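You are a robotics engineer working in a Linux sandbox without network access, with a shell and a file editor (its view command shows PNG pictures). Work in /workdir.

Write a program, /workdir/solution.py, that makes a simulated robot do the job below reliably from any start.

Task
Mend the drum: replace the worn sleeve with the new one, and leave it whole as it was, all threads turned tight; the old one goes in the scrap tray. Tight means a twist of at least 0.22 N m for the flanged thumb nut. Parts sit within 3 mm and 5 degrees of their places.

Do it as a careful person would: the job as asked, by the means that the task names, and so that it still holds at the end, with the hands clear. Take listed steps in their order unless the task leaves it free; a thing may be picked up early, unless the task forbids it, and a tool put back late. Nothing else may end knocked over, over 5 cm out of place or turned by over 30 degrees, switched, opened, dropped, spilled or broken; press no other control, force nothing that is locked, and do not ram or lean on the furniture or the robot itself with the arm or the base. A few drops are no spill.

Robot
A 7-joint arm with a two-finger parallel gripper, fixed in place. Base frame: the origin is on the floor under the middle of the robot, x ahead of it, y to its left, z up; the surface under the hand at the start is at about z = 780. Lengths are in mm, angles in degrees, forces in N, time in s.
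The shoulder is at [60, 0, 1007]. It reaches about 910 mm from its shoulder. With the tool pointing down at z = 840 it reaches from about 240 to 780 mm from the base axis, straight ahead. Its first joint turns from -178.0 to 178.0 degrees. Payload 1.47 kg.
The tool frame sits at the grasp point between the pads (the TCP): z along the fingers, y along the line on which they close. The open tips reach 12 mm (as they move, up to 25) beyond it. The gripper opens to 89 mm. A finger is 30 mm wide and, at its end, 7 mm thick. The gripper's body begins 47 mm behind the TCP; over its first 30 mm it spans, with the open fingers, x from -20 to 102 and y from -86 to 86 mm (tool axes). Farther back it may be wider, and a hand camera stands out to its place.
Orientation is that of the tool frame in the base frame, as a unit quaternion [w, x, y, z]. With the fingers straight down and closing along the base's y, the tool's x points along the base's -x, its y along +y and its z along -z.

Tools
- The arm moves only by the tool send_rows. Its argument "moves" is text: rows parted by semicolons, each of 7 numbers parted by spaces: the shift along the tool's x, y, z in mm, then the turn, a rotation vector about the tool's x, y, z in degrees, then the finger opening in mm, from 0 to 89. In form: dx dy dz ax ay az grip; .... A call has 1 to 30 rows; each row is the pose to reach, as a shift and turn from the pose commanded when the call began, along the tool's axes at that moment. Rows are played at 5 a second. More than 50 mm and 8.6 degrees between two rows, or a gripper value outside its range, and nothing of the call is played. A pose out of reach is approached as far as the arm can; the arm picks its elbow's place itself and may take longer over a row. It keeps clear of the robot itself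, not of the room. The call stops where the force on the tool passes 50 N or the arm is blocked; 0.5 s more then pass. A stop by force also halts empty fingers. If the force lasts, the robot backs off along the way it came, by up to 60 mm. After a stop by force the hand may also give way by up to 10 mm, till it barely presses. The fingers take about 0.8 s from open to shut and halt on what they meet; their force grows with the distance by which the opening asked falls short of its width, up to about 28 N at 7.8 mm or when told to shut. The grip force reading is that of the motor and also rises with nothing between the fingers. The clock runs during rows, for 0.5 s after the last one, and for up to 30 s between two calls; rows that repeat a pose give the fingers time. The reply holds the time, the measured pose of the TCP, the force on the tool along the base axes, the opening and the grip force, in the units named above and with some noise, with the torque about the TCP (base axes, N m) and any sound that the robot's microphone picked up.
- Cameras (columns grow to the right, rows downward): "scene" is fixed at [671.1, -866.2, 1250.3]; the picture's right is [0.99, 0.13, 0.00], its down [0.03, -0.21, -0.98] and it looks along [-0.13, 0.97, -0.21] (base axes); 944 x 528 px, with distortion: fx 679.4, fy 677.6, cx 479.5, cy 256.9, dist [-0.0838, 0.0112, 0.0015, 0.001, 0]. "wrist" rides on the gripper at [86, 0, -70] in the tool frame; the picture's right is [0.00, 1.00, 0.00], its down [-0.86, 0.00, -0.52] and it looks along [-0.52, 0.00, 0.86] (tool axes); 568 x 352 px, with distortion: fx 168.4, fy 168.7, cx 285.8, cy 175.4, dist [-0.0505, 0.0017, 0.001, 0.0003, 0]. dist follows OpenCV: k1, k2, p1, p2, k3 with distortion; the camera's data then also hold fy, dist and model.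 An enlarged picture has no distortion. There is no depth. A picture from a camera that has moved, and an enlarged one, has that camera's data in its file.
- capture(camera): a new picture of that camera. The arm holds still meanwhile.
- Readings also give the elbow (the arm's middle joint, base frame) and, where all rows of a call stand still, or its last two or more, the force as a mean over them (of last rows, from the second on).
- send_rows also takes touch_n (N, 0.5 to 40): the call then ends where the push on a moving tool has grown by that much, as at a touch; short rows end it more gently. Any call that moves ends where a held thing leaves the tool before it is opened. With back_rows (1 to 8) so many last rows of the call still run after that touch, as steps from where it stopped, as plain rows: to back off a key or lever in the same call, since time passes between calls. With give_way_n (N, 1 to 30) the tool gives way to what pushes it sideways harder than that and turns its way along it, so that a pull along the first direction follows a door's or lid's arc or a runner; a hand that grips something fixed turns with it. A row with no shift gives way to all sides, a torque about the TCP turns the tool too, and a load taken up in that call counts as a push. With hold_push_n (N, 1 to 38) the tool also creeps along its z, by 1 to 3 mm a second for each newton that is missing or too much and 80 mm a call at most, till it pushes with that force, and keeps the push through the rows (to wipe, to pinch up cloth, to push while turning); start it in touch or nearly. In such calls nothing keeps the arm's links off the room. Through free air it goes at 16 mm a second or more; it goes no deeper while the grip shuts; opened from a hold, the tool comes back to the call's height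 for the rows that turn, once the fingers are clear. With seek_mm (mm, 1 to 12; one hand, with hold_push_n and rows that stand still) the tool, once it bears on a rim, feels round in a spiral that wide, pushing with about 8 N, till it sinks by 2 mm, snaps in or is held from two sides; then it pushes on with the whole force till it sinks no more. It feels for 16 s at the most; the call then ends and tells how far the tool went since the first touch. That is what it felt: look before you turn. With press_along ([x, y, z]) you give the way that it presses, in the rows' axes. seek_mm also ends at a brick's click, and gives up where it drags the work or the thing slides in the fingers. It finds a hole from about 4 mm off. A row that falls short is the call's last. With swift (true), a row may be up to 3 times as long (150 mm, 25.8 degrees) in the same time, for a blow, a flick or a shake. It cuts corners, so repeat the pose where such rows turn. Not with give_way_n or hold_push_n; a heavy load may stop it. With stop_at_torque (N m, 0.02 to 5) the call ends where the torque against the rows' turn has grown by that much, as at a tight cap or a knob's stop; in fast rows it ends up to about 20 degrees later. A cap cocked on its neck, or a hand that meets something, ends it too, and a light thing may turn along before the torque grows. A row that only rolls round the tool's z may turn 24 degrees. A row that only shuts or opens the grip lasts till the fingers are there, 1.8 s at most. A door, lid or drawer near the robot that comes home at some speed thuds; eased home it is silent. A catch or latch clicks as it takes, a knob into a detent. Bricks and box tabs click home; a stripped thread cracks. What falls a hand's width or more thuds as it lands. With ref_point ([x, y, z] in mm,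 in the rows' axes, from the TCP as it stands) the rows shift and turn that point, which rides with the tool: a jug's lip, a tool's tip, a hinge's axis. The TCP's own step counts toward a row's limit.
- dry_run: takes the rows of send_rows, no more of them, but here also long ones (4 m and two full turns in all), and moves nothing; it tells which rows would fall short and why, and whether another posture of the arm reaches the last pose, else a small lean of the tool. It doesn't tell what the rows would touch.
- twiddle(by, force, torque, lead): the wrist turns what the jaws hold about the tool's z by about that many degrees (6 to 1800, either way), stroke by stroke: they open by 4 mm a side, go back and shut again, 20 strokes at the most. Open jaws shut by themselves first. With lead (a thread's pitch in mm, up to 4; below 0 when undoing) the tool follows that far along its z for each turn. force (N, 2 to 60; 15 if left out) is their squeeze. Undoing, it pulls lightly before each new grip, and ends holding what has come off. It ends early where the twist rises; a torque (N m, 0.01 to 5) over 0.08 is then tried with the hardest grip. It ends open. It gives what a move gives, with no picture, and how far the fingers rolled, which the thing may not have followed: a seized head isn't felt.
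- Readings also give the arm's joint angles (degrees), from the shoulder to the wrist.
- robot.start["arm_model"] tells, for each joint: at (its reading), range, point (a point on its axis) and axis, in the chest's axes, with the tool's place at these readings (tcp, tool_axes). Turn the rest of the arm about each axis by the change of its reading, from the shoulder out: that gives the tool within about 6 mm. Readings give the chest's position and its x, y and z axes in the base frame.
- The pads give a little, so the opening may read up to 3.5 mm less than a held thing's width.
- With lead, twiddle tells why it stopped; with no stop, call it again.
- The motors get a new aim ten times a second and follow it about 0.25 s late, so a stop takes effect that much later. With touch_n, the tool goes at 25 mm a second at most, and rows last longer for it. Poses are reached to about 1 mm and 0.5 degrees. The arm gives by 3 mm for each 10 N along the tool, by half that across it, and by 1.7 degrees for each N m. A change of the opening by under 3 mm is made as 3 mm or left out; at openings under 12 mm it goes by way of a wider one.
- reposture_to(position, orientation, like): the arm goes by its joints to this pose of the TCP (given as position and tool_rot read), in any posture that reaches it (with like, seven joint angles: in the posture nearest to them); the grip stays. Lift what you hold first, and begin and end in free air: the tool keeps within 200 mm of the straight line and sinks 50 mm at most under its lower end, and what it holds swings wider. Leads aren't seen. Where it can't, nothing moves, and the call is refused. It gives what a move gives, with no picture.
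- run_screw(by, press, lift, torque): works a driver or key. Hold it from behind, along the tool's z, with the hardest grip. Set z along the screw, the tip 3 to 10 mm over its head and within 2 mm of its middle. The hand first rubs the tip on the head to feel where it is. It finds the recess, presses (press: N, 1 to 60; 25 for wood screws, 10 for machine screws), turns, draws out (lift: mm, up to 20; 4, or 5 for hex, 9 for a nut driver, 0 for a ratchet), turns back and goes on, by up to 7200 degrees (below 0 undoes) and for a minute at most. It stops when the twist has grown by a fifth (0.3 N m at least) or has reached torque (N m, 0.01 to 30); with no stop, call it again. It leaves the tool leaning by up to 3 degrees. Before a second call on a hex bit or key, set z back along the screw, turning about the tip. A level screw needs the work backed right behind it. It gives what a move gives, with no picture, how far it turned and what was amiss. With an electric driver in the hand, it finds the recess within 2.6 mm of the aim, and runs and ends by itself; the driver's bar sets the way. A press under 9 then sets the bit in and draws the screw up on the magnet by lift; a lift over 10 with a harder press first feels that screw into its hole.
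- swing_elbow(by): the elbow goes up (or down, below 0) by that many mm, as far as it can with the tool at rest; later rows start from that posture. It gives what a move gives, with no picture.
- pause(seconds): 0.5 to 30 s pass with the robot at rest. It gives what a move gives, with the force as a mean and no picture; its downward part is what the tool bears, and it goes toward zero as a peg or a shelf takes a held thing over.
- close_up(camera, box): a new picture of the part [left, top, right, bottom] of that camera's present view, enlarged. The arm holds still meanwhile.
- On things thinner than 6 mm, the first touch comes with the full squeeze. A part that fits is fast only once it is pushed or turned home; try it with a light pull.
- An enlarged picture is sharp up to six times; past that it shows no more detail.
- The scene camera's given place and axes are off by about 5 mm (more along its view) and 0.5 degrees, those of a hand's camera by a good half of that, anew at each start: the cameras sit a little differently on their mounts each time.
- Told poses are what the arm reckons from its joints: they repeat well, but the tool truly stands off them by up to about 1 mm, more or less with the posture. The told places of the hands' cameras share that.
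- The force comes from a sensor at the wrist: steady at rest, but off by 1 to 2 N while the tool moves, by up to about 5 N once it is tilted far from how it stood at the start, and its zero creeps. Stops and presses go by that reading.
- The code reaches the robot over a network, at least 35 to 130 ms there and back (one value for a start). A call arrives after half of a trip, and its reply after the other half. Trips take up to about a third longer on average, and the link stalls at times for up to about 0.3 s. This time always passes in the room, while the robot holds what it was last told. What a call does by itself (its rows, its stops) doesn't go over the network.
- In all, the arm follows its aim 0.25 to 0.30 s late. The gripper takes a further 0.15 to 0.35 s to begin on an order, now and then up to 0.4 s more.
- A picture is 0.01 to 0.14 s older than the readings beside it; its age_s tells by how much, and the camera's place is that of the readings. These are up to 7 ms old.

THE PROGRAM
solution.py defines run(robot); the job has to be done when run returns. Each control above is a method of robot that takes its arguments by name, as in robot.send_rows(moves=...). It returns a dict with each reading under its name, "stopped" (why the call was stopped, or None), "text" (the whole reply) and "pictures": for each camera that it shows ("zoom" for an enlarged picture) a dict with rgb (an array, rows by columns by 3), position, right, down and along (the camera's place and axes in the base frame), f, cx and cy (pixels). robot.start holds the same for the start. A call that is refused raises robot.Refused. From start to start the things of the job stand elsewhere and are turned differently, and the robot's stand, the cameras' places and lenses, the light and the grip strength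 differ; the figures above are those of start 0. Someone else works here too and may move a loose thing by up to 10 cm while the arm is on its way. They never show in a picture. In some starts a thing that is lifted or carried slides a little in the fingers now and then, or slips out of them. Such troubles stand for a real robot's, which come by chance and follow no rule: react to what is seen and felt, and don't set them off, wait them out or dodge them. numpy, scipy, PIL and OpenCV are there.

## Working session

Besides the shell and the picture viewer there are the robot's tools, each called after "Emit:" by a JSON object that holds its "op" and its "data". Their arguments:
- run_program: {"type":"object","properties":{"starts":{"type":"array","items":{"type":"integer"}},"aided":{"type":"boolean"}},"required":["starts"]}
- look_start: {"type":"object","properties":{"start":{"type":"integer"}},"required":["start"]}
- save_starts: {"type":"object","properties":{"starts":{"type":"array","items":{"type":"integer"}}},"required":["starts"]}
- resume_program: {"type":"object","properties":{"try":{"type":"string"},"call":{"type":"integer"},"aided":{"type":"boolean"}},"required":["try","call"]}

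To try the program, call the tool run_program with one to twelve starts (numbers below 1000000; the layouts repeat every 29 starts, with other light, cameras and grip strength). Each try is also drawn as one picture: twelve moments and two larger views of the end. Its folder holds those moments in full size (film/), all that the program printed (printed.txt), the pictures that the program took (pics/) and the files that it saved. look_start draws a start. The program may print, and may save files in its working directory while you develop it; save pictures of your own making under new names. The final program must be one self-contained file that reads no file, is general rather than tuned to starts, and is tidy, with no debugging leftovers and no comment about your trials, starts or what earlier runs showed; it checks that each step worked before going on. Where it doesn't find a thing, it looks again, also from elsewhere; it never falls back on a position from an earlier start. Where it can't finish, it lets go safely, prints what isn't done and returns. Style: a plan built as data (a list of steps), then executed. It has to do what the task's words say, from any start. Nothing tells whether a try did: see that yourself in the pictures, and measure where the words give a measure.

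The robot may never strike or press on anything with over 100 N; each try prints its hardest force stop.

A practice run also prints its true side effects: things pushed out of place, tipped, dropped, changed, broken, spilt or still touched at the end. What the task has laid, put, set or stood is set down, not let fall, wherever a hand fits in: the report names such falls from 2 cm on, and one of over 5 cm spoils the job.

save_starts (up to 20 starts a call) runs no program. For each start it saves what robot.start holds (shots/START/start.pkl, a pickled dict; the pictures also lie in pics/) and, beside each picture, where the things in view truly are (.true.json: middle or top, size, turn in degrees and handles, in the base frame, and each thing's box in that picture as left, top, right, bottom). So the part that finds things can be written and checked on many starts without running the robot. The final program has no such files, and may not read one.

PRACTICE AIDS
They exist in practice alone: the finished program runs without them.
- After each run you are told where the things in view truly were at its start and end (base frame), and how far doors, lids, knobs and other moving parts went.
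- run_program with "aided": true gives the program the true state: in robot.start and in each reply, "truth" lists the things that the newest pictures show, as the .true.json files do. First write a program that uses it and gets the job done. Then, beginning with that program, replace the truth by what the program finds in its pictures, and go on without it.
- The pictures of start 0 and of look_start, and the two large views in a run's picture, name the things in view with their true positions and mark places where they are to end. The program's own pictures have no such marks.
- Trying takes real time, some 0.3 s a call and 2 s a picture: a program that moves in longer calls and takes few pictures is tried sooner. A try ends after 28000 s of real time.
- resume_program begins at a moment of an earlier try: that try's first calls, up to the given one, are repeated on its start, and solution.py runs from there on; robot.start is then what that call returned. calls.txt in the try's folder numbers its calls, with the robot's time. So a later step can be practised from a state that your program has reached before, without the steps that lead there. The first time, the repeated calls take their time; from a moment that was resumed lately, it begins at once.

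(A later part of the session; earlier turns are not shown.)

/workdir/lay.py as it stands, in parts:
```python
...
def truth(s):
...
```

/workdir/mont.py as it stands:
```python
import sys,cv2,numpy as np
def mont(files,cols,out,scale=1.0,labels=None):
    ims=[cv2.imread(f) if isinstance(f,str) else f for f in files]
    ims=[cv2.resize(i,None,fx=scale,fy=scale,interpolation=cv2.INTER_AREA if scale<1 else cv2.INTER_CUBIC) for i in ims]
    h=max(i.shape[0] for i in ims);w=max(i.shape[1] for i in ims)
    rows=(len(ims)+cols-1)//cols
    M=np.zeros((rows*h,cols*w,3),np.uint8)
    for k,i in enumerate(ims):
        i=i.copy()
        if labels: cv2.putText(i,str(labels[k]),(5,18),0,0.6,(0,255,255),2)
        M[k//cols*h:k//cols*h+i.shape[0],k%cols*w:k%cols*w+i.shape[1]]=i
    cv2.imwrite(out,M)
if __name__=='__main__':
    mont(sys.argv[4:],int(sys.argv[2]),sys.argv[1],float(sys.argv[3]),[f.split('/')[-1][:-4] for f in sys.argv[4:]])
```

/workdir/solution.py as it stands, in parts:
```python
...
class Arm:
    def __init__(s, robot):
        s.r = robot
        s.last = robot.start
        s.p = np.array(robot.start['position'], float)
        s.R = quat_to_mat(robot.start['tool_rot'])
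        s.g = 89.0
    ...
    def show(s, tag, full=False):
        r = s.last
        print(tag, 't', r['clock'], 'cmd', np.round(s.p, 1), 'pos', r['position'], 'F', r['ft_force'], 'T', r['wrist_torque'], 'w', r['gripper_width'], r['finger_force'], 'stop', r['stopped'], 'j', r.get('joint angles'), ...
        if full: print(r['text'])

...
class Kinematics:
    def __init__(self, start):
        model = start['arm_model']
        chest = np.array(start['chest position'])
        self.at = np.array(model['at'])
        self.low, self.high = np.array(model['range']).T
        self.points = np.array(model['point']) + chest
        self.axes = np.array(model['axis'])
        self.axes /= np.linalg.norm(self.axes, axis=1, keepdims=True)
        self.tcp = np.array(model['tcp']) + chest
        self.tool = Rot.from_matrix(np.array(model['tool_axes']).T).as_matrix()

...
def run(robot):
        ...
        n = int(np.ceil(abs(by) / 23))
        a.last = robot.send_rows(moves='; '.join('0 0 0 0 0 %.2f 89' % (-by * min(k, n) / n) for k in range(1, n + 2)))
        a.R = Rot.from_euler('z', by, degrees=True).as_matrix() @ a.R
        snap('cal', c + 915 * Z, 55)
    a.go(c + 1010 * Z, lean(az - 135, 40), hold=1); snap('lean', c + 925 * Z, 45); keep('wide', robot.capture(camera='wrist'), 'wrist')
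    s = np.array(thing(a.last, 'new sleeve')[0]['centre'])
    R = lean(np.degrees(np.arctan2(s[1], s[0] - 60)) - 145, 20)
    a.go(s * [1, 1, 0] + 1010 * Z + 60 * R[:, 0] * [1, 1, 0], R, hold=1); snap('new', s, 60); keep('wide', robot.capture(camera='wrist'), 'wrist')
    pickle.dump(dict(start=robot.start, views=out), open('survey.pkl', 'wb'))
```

View /workdir/v/a.jpg

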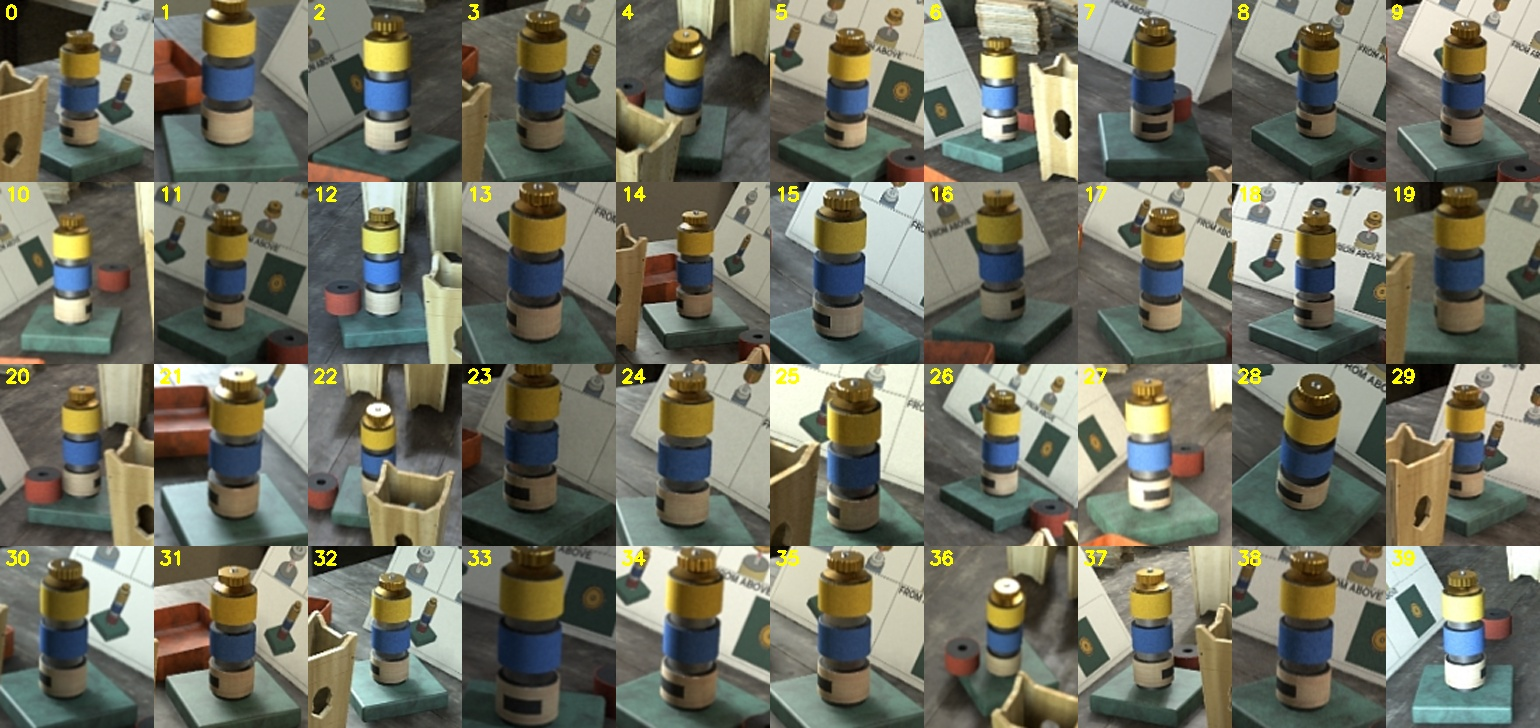

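```bash
mkdir -p /workdir/src; cd /workdir; cat > src/a_head.py <<'E'
"""Replaces the worn sleeve of a sanding drum. Lengths are in mm, angles in degrees."""
import itertools
from dataclasses import dataclass

import cv2
import numpy as np
from scipy import ndimage, optimize
from scipy.spatial.transform import Rotation

TABLE = 780.0
UP = np.array([0.0, 0.0, 1.0])
FLAT = np.array([1.0, 1.0, 0.0])

# Hue and its spread for the colours of the job.
HUES = {'yellow': (49, 13), 'blue': (217, 20), 'red': (9, 11), 'orange': (16, 11),
        'brass': (42, 13), 'green': (162, 35), 'beige': (38, 25)}


def turn(vector):
    """Rotation matrix of a rotation vector."""
    return Rotation.from_rotvec(vector, degrees=True).as_matrix()


def turn_vector(matrix):
    return Rotation.from_matrix(matrix).as_rotvec(degrees=True)


def lean(heading, tilt=0.0):
    """Tool orientation with the camera's side toward heading and the hand leaning that way."""
    angles = np.stack(np.broadcast_arrays(heading, tilt), -1)
    return Rotation.from_euler('ZY', angles, degrees=True).as_matrix() * [1, -1, -1]


def toward(heading):
    angle = np.radians(heading)
    return np.stack([np.cos(angle), np.sin(angle), 0 * angle], -1)


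def bearing(vector):
    return np.degrees(np.arctan2(vector[..., 1], vector[..., 0]))


def wrap(angle):
    return (angle + 180) % 360 - 180


def at_height(point, z):
    return point * FLAT + z * UP


def length(vector):
    return np.linalg.norm(vector, axis=-1)


def grid(middle, reach, step, z):
    """Points of a level square round middle; y grows with the rows and x with the columns."""
    ticks = np.arange(-int(reach / step), int(reach / step) + 1) * step
    x, y = np.meshgrid(middle[0] + ticks, middle[1] + ticks)
    return np.stack([x, y, np.full(x.shape, float(z))], -1)
E
cat > src/b_view.py <<'E'
class View:
    """An undistorted picture together with the place and axes of its camera."""

    def __init__(self, picture):
        self.rgb = np.ascontiguousarray(picture['rgb'])
        self.lens = np.array([[picture['f'], 0, picture['cx']],
                              [0, picture.get('fy', picture['f']), picture['cy']], [0, 0, 1.0]])
        if 'dist' in picture:
            self.rgb = cv2.undistort(self.rgb, self.lens, np.array(picture['dist'], float))
        self.told_place = np.array(picture['position'], float)
        self.told_axes = Rotation.from_matrix(
            np.array([picture['right'], picture['down'], picture['along']]).T).as_matrix()
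        self.place, self.axes = self.told_place, self.told_axes
        self.tints = {}

    def remount(self, mount):
        """Correct the camera's pose by a shift and a turn along its own axes."""
        self.place = self.told_place + self.told_axes @ mount[:3]
        self.axes = self.told_axes @ turn(mount[3:])
        return self

    def project(self, points):
        seen = (points - self.place) @ self.axes @ self.lens.T
        return np.where(seen[..., 2:] > 1, seen[..., :2] / np.maximum(seen[..., 2:], 1), -99.0)

    def sample(self, image, points):
        """Values of a picture-sized image where the points appear, 0 outside of it."""
        pixels = self.project(points)
        return ndimage.map_coordinates(image, [pixels[..., 1], pixels[..., 0]], np.float32, order=1)

    def tint(self, colour):
        """How strongly each pixel has the colour, from 0 to 1."""
        if colour not in self.tints:
            hsv = cv2.cvtColor(cv2.GaussianBlur(self.rgb.astype(np.float32), (0, 0), 0.7), cv2.COLOR_RGB2HSV)
            hue, spread = HUES[colour]
            strength = hsv[..., 1] * hsv[..., 2] / (hsv[..., 2] + 10)
            self.tints[colour] = strength * np.exp(-0.5 * (wrap(hsv[..., 0] - hue) / spread) ** 4)
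        return self.tints[colour]

    def wall_tint(self, colour, feet, radius, height):
        """Mean tint on the near wall of upright cylinders, less the tint just beside them."""
        facing = bearing(self.place - feet)
        image = self.tint(colour)
        on = [self.sample(image, feet + radius * toward(facing + angle) + share * height * UP)
              for angle in (-45, 0, 45) for share in (0.2, 0.5, 0.8)]
        beside = [self.sample(image, feet + 1.4 * radius * toward(facing + angle) + height / 2 * UP)
                  for angle in (-90, 90)]
        return np.maximum(np.mean(on, 0) - np.mean(beside, 0), 0)


def drum_score(views, feet):
    """How well a yellow sleeve above a blue one shows at each of the places."""
    return np.mean([np.sqrt(view.wall_tint('yellow', at_height(feet, 898), 25, 32)
                            * view.wall_tint('blue', at_height(feet, 854), 25, 32)) for view in views], 0)
E
cat > lib.py <<'E'
import glob,pickle,time,sys,os
for f in sorted(glob.glob('/workdir/src/[a-y]*.py')): exec(compile(open(f).read(),f,'exec'))
from mont import mont
from lay import truth
np.set_printoptions(precision=2,suppress=True,linewidth=200)
def where(T,name): return [np.array(t.get('centre',t.get('top'))) for t in T if t['name']==name]
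E
cat > c2.py <<'E'
from lib import *
for s in range(40):
    d=pickle.load(open(f'shots/{s}/start.pkl','rb')); c=where(truth(s),'arbor block')[0]
    G=grid([60,0],900,6,780); o=[]
    for cams in (['scene'],['wrist'],['scene','wrist']):
        sc=drum_score([View(d['pictures'][k]) for k in cams],G); i=np.unravel_index(sc.argmax(),sc.shape)
        o+=[length((G[i]-c)*FLAT),sc.max(),sc[length((G-c)*FLAT)>200].max()]
    print(s,np.array(o))
E
time python3 c2.py
```

```text
0 [21.38  0.58  0.08  3.61  0.51  0.05  5.    0.49  0.04]
1 [  34.48    0.6     0.06 1000.25    0.05    0.05   34.48    0.32    0.03]
2 [5.66 0.56 0.11 5.66 0.48 0.06 5.66 0.52 0.05]
3 [7.07 0.56 0.08 5.1  0.54 0.06 1.41 0.5  0.04]
4 [13.    0.55  0.05  1.    0.55  0.16 12.04  0.47  0.08]
5 [17.8   0.52  0.02  7.28  0.51  0.03  2.24  0.48  0.01]
6 [27.8   0.4   0.06  7.28  0.49  0.12  2.24  0.42  0.06]
7 [10.82  0.58  0.05  6.71  0.51  0.07  3.    0.51  0.03]
8 [15.    0.59  0.07  3.    0.56  0.05  6.71  0.53  0.04]
9 [4.12 0.55 0.06 8.06 0.42 0.05 8.06 0.48 0.03]
10 [9.06 0.48 0.05 5.83 0.48 0.05 5.83 0.45 0.03]
11 [12.17  0.59  0.1   4.    0.5   0.04  7.21  0.52  0.05]
12 [16.49  0.44  0.07 10.2   0.56  0.06  5.66  0.45  0.03]
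13 [8.49 0.58 0.08 0.   0.57 0.02 0.   0.57 0.04]
14 [7.21 0.51 0.11 4.   0.54 0.06 7.21 0.52 0.05]
15 [9.49 0.62 0.05 4.24 0.53 0.11 4.24 0.53 0.06]
16 [30.81  0.57  0.01 18.68  0.15  0.05 30.81  0.29  0.02]
17 [13.6   0.57  0.07  6.4   0.49  0.05  9.43  0.48  0.03]
18 [18.87  0.6   0.04  2.83  0.54  0.05  4.47  0.46  0.03]
19 [10.05  0.58  0.    4.12  0.45  0.    4.12  0.51  0.  ]
20 [21.    0.56  0.07  3.    0.55  0.14  9.    0.49  0.07]
21 [7.07 0.57 0.06 7.07 0.41 0.06 7.07 0.46 0.04]
22 [10.05  0.47  0.04  2.24  0.52  0.03  8.06  0.41  0.02]
23 [35.11  0.57  0.12 15.    0.07  0.05 35.11  0.28  0.06]
24 [17.2   0.6   0.02  8.94  0.44  0.03  8.94  0.51  0.02]
25 [17.8   0.59  0.01  5.39  0.36  0.05  9.43  0.43  0.02]
26 [15.26  0.61  0.05 14.87  0.54  0.14  2.24  0.51  0.07]
27 [6.   0.31 0.11 6.   0.44 0.07 6.   0.37 0.05]
28 [6.32 0.59 0.05 4.   0.51 0.04 2.   0.5  0.03]
29 [23.26  0.45  0.1  14.32  0.46  0.06  3.61  0.39  0.05]
30 [12.04  0.6   0.02  8.54  0.42  0.13 14.32  0.5   0.06]
31 [10.2   0.52  0.1  10.2   0.51  0.02 10.2   0.52  0.06]
32 [9.9  0.61 0.02 5.1  0.42 0.02 1.41 0.45 0.01]
33 [19.31  0.62  0.04  1.    0.56  0.14  6.08  0.53  0.07]
34 [2.24 0.55 0.01 8.06 0.51 0.05 8.06 0.52 0.02]
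35 [5.39 0.53 0.02 5.39 0.44 0.08 5.39 0.48 0.04]
36 [9.   0.51 0.06 6.71 0.48 0.04 6.71 0.48 0.03]
37 [6.71 0.56 0.1  6.71 0.53 0.07 6.71 0.52 0.05]
38 [ 7.28  0.54  0.04 13.15  0.17  0.01  7.28  0.35  0.02]
39 [14.21  0.39  0.1   5.83  0.5   0.07  5.83  0.44  0.05]
real	0m33.488s
user	0m33.454s
sys	0m0.724s
```

```bash
cd /workdir; python3 - <<'E'
import re,numpy as np
np.set_printoptions(precision=1,suppress=True)
L=[[l for l in open(f'runs/007_start{s}/log.txt') if ' cmd ' in l] for s in (0,29,58)]
def P(l):
    m=re.match(r'(.*?) t (\S+) cmd \[(.*?)\] pos \[(.*?)\] F \[(.*?)\] T \[(.*?)\] w (\S+)',l)
    return m[1],np.array(eval(m[4]))-np.array(m[3].split(),float),np.array(eval(m[5])),m[2]
for k in range(3):
    i=[j for j,l in enumerate(L[k]) if l.startswith('over yellow')][0]; L[k]=L[k][:8]+L[k][i:i+42]
for ls in zip(*L):
    p=[P(l) for l in ls]; print(p[0][0][:10].ljust(10),p[0][3],*[f'{x[1]}' for x in p],p[0][2],p[1][2])
E
```

```text
rep        4.7 [0. 0. 0.] [0. 0. 0.] [0. 0. 0.] [-0.2 -0.1  0. ] [-0.1  0.3 -0.3]
above      6.4 [ 0.  -0.3  0.2] [-1.2  1.4 -0.3] [-1.1 -0.6 -0.4] [-0.3  0.2 -0.2] [ 0.  -0.1 -0.1]
cal        8.3 [0.  0.1 0.6] [-0.9  1.4  0.2] [-1.3  0.3  0.6] [ 0.1 -0.1  0.2] [-0.2  0.1  0.7]
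cal        11.4 [ 0.4 -0.3  0.7] [-1.4  1.4 -0.5] [-0.5 -0.6  0.1] [-0.3  0.   0. ] [-0.1 -0.5 -0.2]
at         12.6 [-0.3 -0.2  0.4] [-1.1  2.   0. ] [-1.4 -0.5 -0.1] [-0.2  0.2  0.2] [-0.3 -0.3  0.3]
grip       13.9 [-0.1 -0.4  0.4] [0.  1.7 0.3] [ 0.  -1.3 -0.2] [-0.6 -0.3  0.3] [3.  0.4 0.3]
undo       16.9 [-0.1 -0.1  0. ] [0.9 0.2 0.1] [-0.7  0.6  0. ] [0.4 2.3 0. ] [ 3.1 -2.3  0.2]
back       21.1 [ 0.4 -0.7  0.7] [-1.2  1.4 -0.2] [-0.9 -0.4  0.3] [ 0.2 -0.2 -0.1] [0.2 0.  0.2]
over yello 112.5 [-0.3 -0.4 -0.1] [-0.4 -0.7 -0.2] [-1.2  1.3  0.1] [-0.2 -0.2 -0.1] [ 0.6 -0.4  0.7]
at         114.3 [-0.3 -0.6 -0.4] [ 0.1 -0.6  0.5] [-1.   0.5 -1. ] [ 0.  -0.2  0. ] [ 0.8 -0.6  0.7]
grip       115.6 [-0.4 -0.5 -0.1] [-0.1 -0.1  0.7] [-1.2  0.7 -0.1] [-0.1  0.1  0.1] [1.  0.6 0.7]
lifted     119.2 [-0.5 -0.7 -0.1] [ 0.  -0.6 -0.1] [-1.3  1.1  0.4] [-0.2 -0.1 -1. ] [ 1.1 -0.4 -0.2]
over spot  123.7 [-0.3  0.6 -0.8] [-0.1 -0.1 -0.4] [-0.9  0.5 -0.9] [-0.1  0.  -0.9] [ 1.3 -1.1  0.1]
down       125.9 [0. 0. 0.] [0. 0. 0.] [0. 0. 0.] [-0.2  0.3  0. ] [ 0.9 -0.1  0.9]
open       127.0 [0. 0. 0.] [0. 0. 0.] [0. 0. 0.] [ 0.  -0.1 -0.1] [ 1.1 -0.5  0.7]
over space 131.2 [ 0.9 -0.7 -0.9] [ 1.   0.5 -0.8] [ 0.2 -1.2 -0.2] [-0.1 -0.1 -0.1] [ 1.1 -0.7  0.6]
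at         133.5 [-0.1 -0.3 -0.6] [ 0.7  0.9 -1.6] [ 0.  -1.1 -0.2] [ 0.  -0.1  0. ] [ 1.  -0.8  0.3]
grip       135.0 [-0.1 -0.5 -0.4] [ 0.5  1.2 -0.8] [ 0.2 -0.4 -0.2] [-0.1  0.   0.1] [ 1.  -0.4  0.9]
lifted     138.9 [ 0.2 -0.6 -0.4] [ 0.8  0.8 -1.1] [-0.2 -0.8  0.1] [ 0.   0.  -0.5] [ 1.2 -0.7  0.2]
over spot  144.0 [-0.3 -0.1  0. ] [ 0.  -0.4 -0.7] [-0.2 -0.6 -0.6] [-0.1  0.  -0.3] [ 1.2 -0.5  0.3]
down       146.2 [0. 0. 0.] [0. 0. 0.] [0. 0. 0.] [-0.1  0.1  0.3] [ 1.4 -0.5  0.9]
open       147.6 [0. 0. 0.] [ 0.   0.  -0.1] [ 0.1 -0.1  0. ] [0.  0.  0.2] [ 1.2 -0.7  0.8]
over blue  152.0 [-0.2 -1.6 -0.1] [ 0.3 -0.4 -0.4] [ 0.7 -1.7 -1. ] [-0.1  0.1  0.1] [ 1.5 -0.7  0.3]
at         154.5 [-0.2 -0.6 -0.1] [-0.3  0.2 -1.1] [ 0.1 -1.2 -1.4] [0.  0.1 0.2] [ 1.1 -0.4  0.5]
grip       155.9 [-0.4 -0.2  0.4] [-0.4  0.3 -0.8] [-0.1 -0.5 -0.8] [-0.1  0.6  1. ] [ 1.1 -0.5  0.5]
lifted     162.0 [-0.7 -0.8  0.6] [-0.5 -0.1 -0.4] [0. 0. 0.] [ 0.1 -0.1 -0.3] [ 1.2 -0.6 -0.3]
over spot  167.4 [ 0.2 -0.3 -0.7] [-0.4  0.5  0.2] [-0.1 -1.   1.7] [ 0.  -0.2 -0.8] [ 1.1 -0.5 -0.5]
down       169.4 [0. 0. 0.] [0. 0. 0.] [0. 0. 0.] [-0.5 -0.2  0.4] [ 0.2 -1.   1.3]
open       171.6 [ 0.  -0.9 -0.8] [ 0.1 -1.1 -1.1] [-0.5 -0.9 -1. ] [ 0.1 -0.1  0.2] [ 1.2 -0.5  0.4]
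over space 175.9 [ 0.3 -2.5 -0.2] [ 0.1 -1.7 -0.4] [ 0.3 -1.7 -0.3] [0.2 0.  0.1] [ 1.3 -0.6  0.3]
at         178.7 [-0.1 -1.8 -0.2] [-0.6 -1.  -0.2] [-0.2 -1.7 -0.2] [-0.3 -0.1  0. ] [ 1.3 -0.5  0.8]
grip       180.2 [-0.2 -0.9  0.5] [-0.4 -0.4  0.1] [ 0.2 -1.   0.3] [1.  1.9 2. ] [2.1 2.2 1. ]
lifted     186.5 [ 0.4 -2.7  0.1] [-0.4 -1.  -0.4] [ 0.3 -1.7  0.3] [ 0.  -0.1 -0.7] [ 1.3 -0.8  0. ]
over spot  191.3 [-0.1 -0.3 -0.7] [-0.5 -1.2 -0.6] [ 0.4 -0.6 -0.7] [-0.1  0.1 -0.3] [ 0.7 -0.6  0.7]
down       193.2 [0. 0. 0.] [0. 0. 0.] [0. 0. 0.] [0.1 0.1 0.2] [ 1.2 -0.5  0.7]
open       194.4 [ 0.  -0.1  0. ] [0. 0. 0.] [ 0.  -0.1  0. ] [-0.3  0.1  0.1] [ 1.3 -0.6  0.6]
over worn  198.8 [ 0.  -0.6  0.6] [-0.1  0.1 -0.3] [ 0.6  0.4 -0.9] [-0.1 -0.2  0. ] [ 1.2 -0.6  0.8]
at         201.9 [-0.1 -0.5  0.1] [0.3 0.  0.1] [-0.4  0.6 -1.2] [-0.2 -0.1  0.1] [ 0.9 -0.9  0.7]
grip       203.3 [-0.2 -0.4  0.3] [0.2 0.1 0.4] [-0.5  0.4 -0.8] [-0.7 -0.3  0.2] [ 0.7 -0.5  1.3]
lifted     210.9 [ 0.  -0.7  1.2] [ 0.  -0.4  0.4] [ 0.3  0.7 -0.3] [-0.1 -0.2 -0.8] [ 1.1 -0.7 -0.2]
over spot  214.9 [0.6 0.  0.8] [-0.3  0.8 -0.1] [-0.5  0.9 -0.8] [ 0.   0.2 -0.7] [ 0.8 -0.3  0. ]
down       217.1 [0. 0. 0.] [0. 0. 0.] [0. 0. 0.] [-0.3  0.1  0.2] [ 1.3 -0.6  0.8]
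open       218.3 [0.1 0.  0. ] [ 0.  -0.1 -0.1] [ 0.  -0.1  0. ] [-0.3  0.  -0.1] [ 1.2 -0.5  0.6]
at new sle 235.1 [-0.2  0.  -1.3] [ 0.  -1.2 -2. ] [-0.3 -0.4  0. ] [-0.4 -0.3 -0.3] [0.2 0.1 0.4]
grip       236.4 [-0.1 -0.3 -1.1] [-0.5 -1.2 -1.4] [-0.7 -1.6  0. ] [ 0.3 -0.9  0.1] [0.1 0.1 1.7]
over arbor 248.7 [-0.4  0.3 -0.5] [ 0.3 -1.4 -0.9] [-0.4 -0.8 -0.1] [-0.4 -0.1 -0.8] [ 1.1 -0.5 -0.1]
threaded   252.9 [ 0.4  0.3 -0.8] [ 0.2 -1.  -0.9] [0. 0. 0.] [-0.2  0.  -0.4] [ 1.2 -0.7 -0.2]
slid       258.3 [ 0.   0.3 -0.2] [ 0.1 -1.2 -0.8] [0. 0. 0.] [ 0.   0.  -0.7] [ 1.  -3.1  0.3]
seated     260.2 [0. 0. 0.] [0. 0. 0.] [0. 0. 0.] [-0.5 -0.4  0.3] [ 1.1 -1.9 -0.8]
at spacer  270.4 [-0.9  0.5  0.3] [-0.3 -0.2 -0.5] [-0.7  2.1  0.6] [-0.2 -0.2  0.2] [ 1.1 -0.8  0.5]
```

```bash
cd /workdir; cat > src/c_arm.py <<'E'
class Chain:
    """Kinematics of the arm with its elbow up, for batches of poses."""

    def __init__(self, start):
        model = start['arm_model']
        chest = np.array(start['chest position'])
        self.at = np.array(model['at'])
        self.points = np.array(model['point']) + chest
        self.axes = np.array(model['axis']) / length(np.array(model['axis']))[:, None]
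        self.tcp = np.array(model['tcp']) + chest
        self.tool = Rotation.from_matrix(np.array(model['tool_axes']).T).as_matrix()
        self.shoulder = self.points[0]

    def forward(self, joints):
        """Joint points, joint axes, TCP and tool axes."""
        turned = np.tile(np.eye(3), (len(joints), 1, 1))
        place = before = self.shoulder
        points, axes = [], []
        for point, axis, angle in zip(self.points, self.axes, (joints - self.at).T):
            place, before = place + turned @ (point - before), point
            points.append(place)
            axes.append(turned @ axis)
            turned = turned @ turn(angle[:, None] * axis)
        return np.stack(points, 1), np.stack(axes, 1), place + turned @ (self.tcp - before), turned @ self.tool

    def solve(self, place, axes):
        """Joint angles for the poses, and which of them are reached."""
        place, axes = np.reshape(place, (-1, 3)), np.reshape(axes, (-1, 3, 3))
        joints = np.tile([0.0, 20, 0, 80, 0, 70, 0], (len(place), 1))
        joints[:, 0] = bearing(place - 247 * axes[:, :, 2] - self.shoulder)
        joints[:, 6] = wrap(joints[:, 0] - bearing(axes[:, :, 0]))
        free = [0, 1, 3, 4, 5, 6]
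        for _ in range(16):
            points, hinges, tcp, tool = self.forward(joints)
            error = np.hstack([(place - tcp) / 300, np.radians(turn_vector(axes @ tool.transpose(0, 2, 1)))])
            effect = np.concatenate([np.cross(hinges, tcp[:, None] - points) / 300, hinges], 2)[:, free]
            step = np.linalg.solve(effect @ effect.transpose(0, 2, 1) + 1e-3 * np.eye(6), effect @ error[..., None])
            joints[:, free] += np.degrees(step / np.maximum(1, np.abs(step).max(1, keepdims=True) / 0.4))[..., 0]
        joints[:, 4:] = wrap(joints[:, 4:])
        return joints, length(error) < 3e-3


class Arm:
    """Moves the tool in base coordinates and keeps the latest readings."""

    def __init__(self, robot):
        self.robot = robot
        self.chain = Chain(robot.start)
        self.opening = 89.0
        self.note(robot.start)
        self.accept()

    def note(self, reply):
        self.place = np.array(reply['position'], float)
        self.axes = Rotation.from_quat(np.roll(reply['tool_rot'], -1)).as_matrix()
        self.force = np.array(reply.get('mean force') or reply['ft_force'], float)
        self.torque = np.array(reply['wrist_torque'], float)
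        self.width = reply['gripper_width']
        self.joints = np.array(reply['joint angles'], float)
        self.stopped = reply.get('stopped')

    def accept(self):
        """Take the measured pose as the one that the next rows count from."""
        self.aim, self.aim_axes = self.place, self.axes

    def play(self, poses, **options):
        """Go through the poses, one row each. False if the call was stopped."""
        for first in range(0, len(poses), 21):
            batch = poses[first:first + 21]
            rows = [[*(place - self.aim) @ self.aim_axes, *turn_vector(self.aim_axes.T @ axes)] for place, axes in batch]
            if not self.send(rows, *batch[-1], **options):
                return False
        return True

    def send(self, rows, place, axes, **options):
        text = '; '.join(' '.join(f'{value:.2f}' for value in [*row, self.opening]) for row in rows)
        self.note(self.robot.send_rows(moves=text, **options))
        self.aim, self.aim_axes = place, axes
        if self.stopped:
            self.accept()
        return not self.stopped

    def follow(self, corners, step=45.0, rest=0, **options):
        """Go through the poses along straight lines, and stand still for some rows at the end."""
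        poses = []
        for (here, axes), (there, goal) in itertools.pairwise([(self.aim, self.aim_axes), *corners]):
            swing = turn_vector(axes.T @ goal)
            count = int(max(length(there - here) / step, length(swing) / 8.2)) + 1
            poses += [(here + (there - here) * k / count, axes @ turn(swing * k / count)) for k in range(1, count + 1)]
        return self.play(poses + poses[-1:] * rest, **options)

    def move(self, place, axes=None, **options):
        return self.follow([(place, self.aim_axes if axes is None else axes)], **options)

    def roll(self, by, advance=0.0, step=23.5, **options):
        """Turn clockwise about the tool's z while going along it."""
        count = int(abs(by) / step) + 1
        rows = [[0, 0, advance * k / count, 0, 0, by * k / count] for k in range(1, count + 1)]
        return self.send(rows, self.aim + advance * self.aim_axes[:, 2], self.aim_axes @ turn(by * UP), **options)

    def set_opening(self, opening):
        self.opening = opening
        self.move(self.aim)

    def repose(self, place, axes):
        """Go to the pose by the joints, ending with the elbow up. False if the robot refuses."""
        like = self.chain.solve(place, axes)[0][0]
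        try:
            self.note(self.robot.reposture_to(position=place.tolist(), like=like.tolist(),
                                              orientation=np.roll(Rotation.from_matrix(axes).as_quat(), 1).tolist()))
        except self.robot.Refused:
            return False
        self.accept()
        return True
E
cat > t7.py <<'E'
import pickle
def run(robot):
    a = Arm(robot); S = a.chain.shoulder
    G = grid(S, 900, 8, TABLE)
    sc = drum_score([View(p) for p in robot.start['pictures'].values()], G)
    c = G[np.unravel_index(sc.argmax(), sc.shape)]
    r, az = length((c - S) * FLAT), bearing(c - S)
    out = []; CAM = np.array([86, 0, -70.])
    def keep(tag, x, cam):
        out.append(dict(tag=tag, joints=a.joints, place=a.place, axes=a.axes, pic=x['pictures'][cam], truth=x['truth']))
    def snap(tag, P, half):
        d = ((P - a.place) @ a.axes - CAM) @ np.array([[0, 1, 0], [-.855, 0, -.5186], [-.5186, 0, .855]]).T
        u, v = d[:2] / d[2] * 168 + [285, 175]; h = half * 168 / d[2]
        keep(tag, robot.close_up(camera='wrist', box=[int(max(0, u - h)), int(max(0, v - h)), int(min(567, u + h)), int(min(351, v + h))]), 'zoom')
    first = True
    for rad, tilt, way in ((np.clip(r + 30, 590, 690), -25, 1), (450, 0, -1)):
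        for side in way * np.linspace(-240, 240, 7):
            h = az + np.degrees(side / rad); R = lean(h, tilt)
            p = at_height(S + rad * toward(h), 1220) - R @ CAM
            if not (first and a.repose(p, R)):
                if first: print('refused')
                if not a.move(p, R, rest=1): print(a.stopped)
            first = False
            keep('survey', robot.capture(camera='wrist'), 'wrist')
    G = grid(c, 120, 2, TABLE); sc = drum_score([View(o['pic']) for o in out], G); c = G[np.unravel_index(sc.argmax(), sc.shape)]
    a.move(at_height(c, 1100), lean(az)); a.move(at_height(c, 1000), rest=1); snap('cal', at_height(c, 905), 55)
    for by in (120, -240):
        a.roll(by); a.move(a.aim); snap('cal', at_height(c, 905), 55)
    a.move(at_height(c, 1010), lean(az + 135, 40), rest=1); snap('lean', at_height(c, 900), 55); keep('wide', robot.capture(camera='wrist'), 'wrist')
    print(np.round([o['joints'][2] for o in out]).astype(int))
    pickle.dump(dict(start=robot.start, views=out), open('survey.pkl', 'wb'))
E
cat src/[a-y]*.py t7.py > solution.py; python3 -m py_compile solution.py; python3 --version; df -h . | tail -1; du -sh runs
```

```text
Python 3.13.15
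/dev/vda        252G  2.0G   80G   3% /
519M	runs
```

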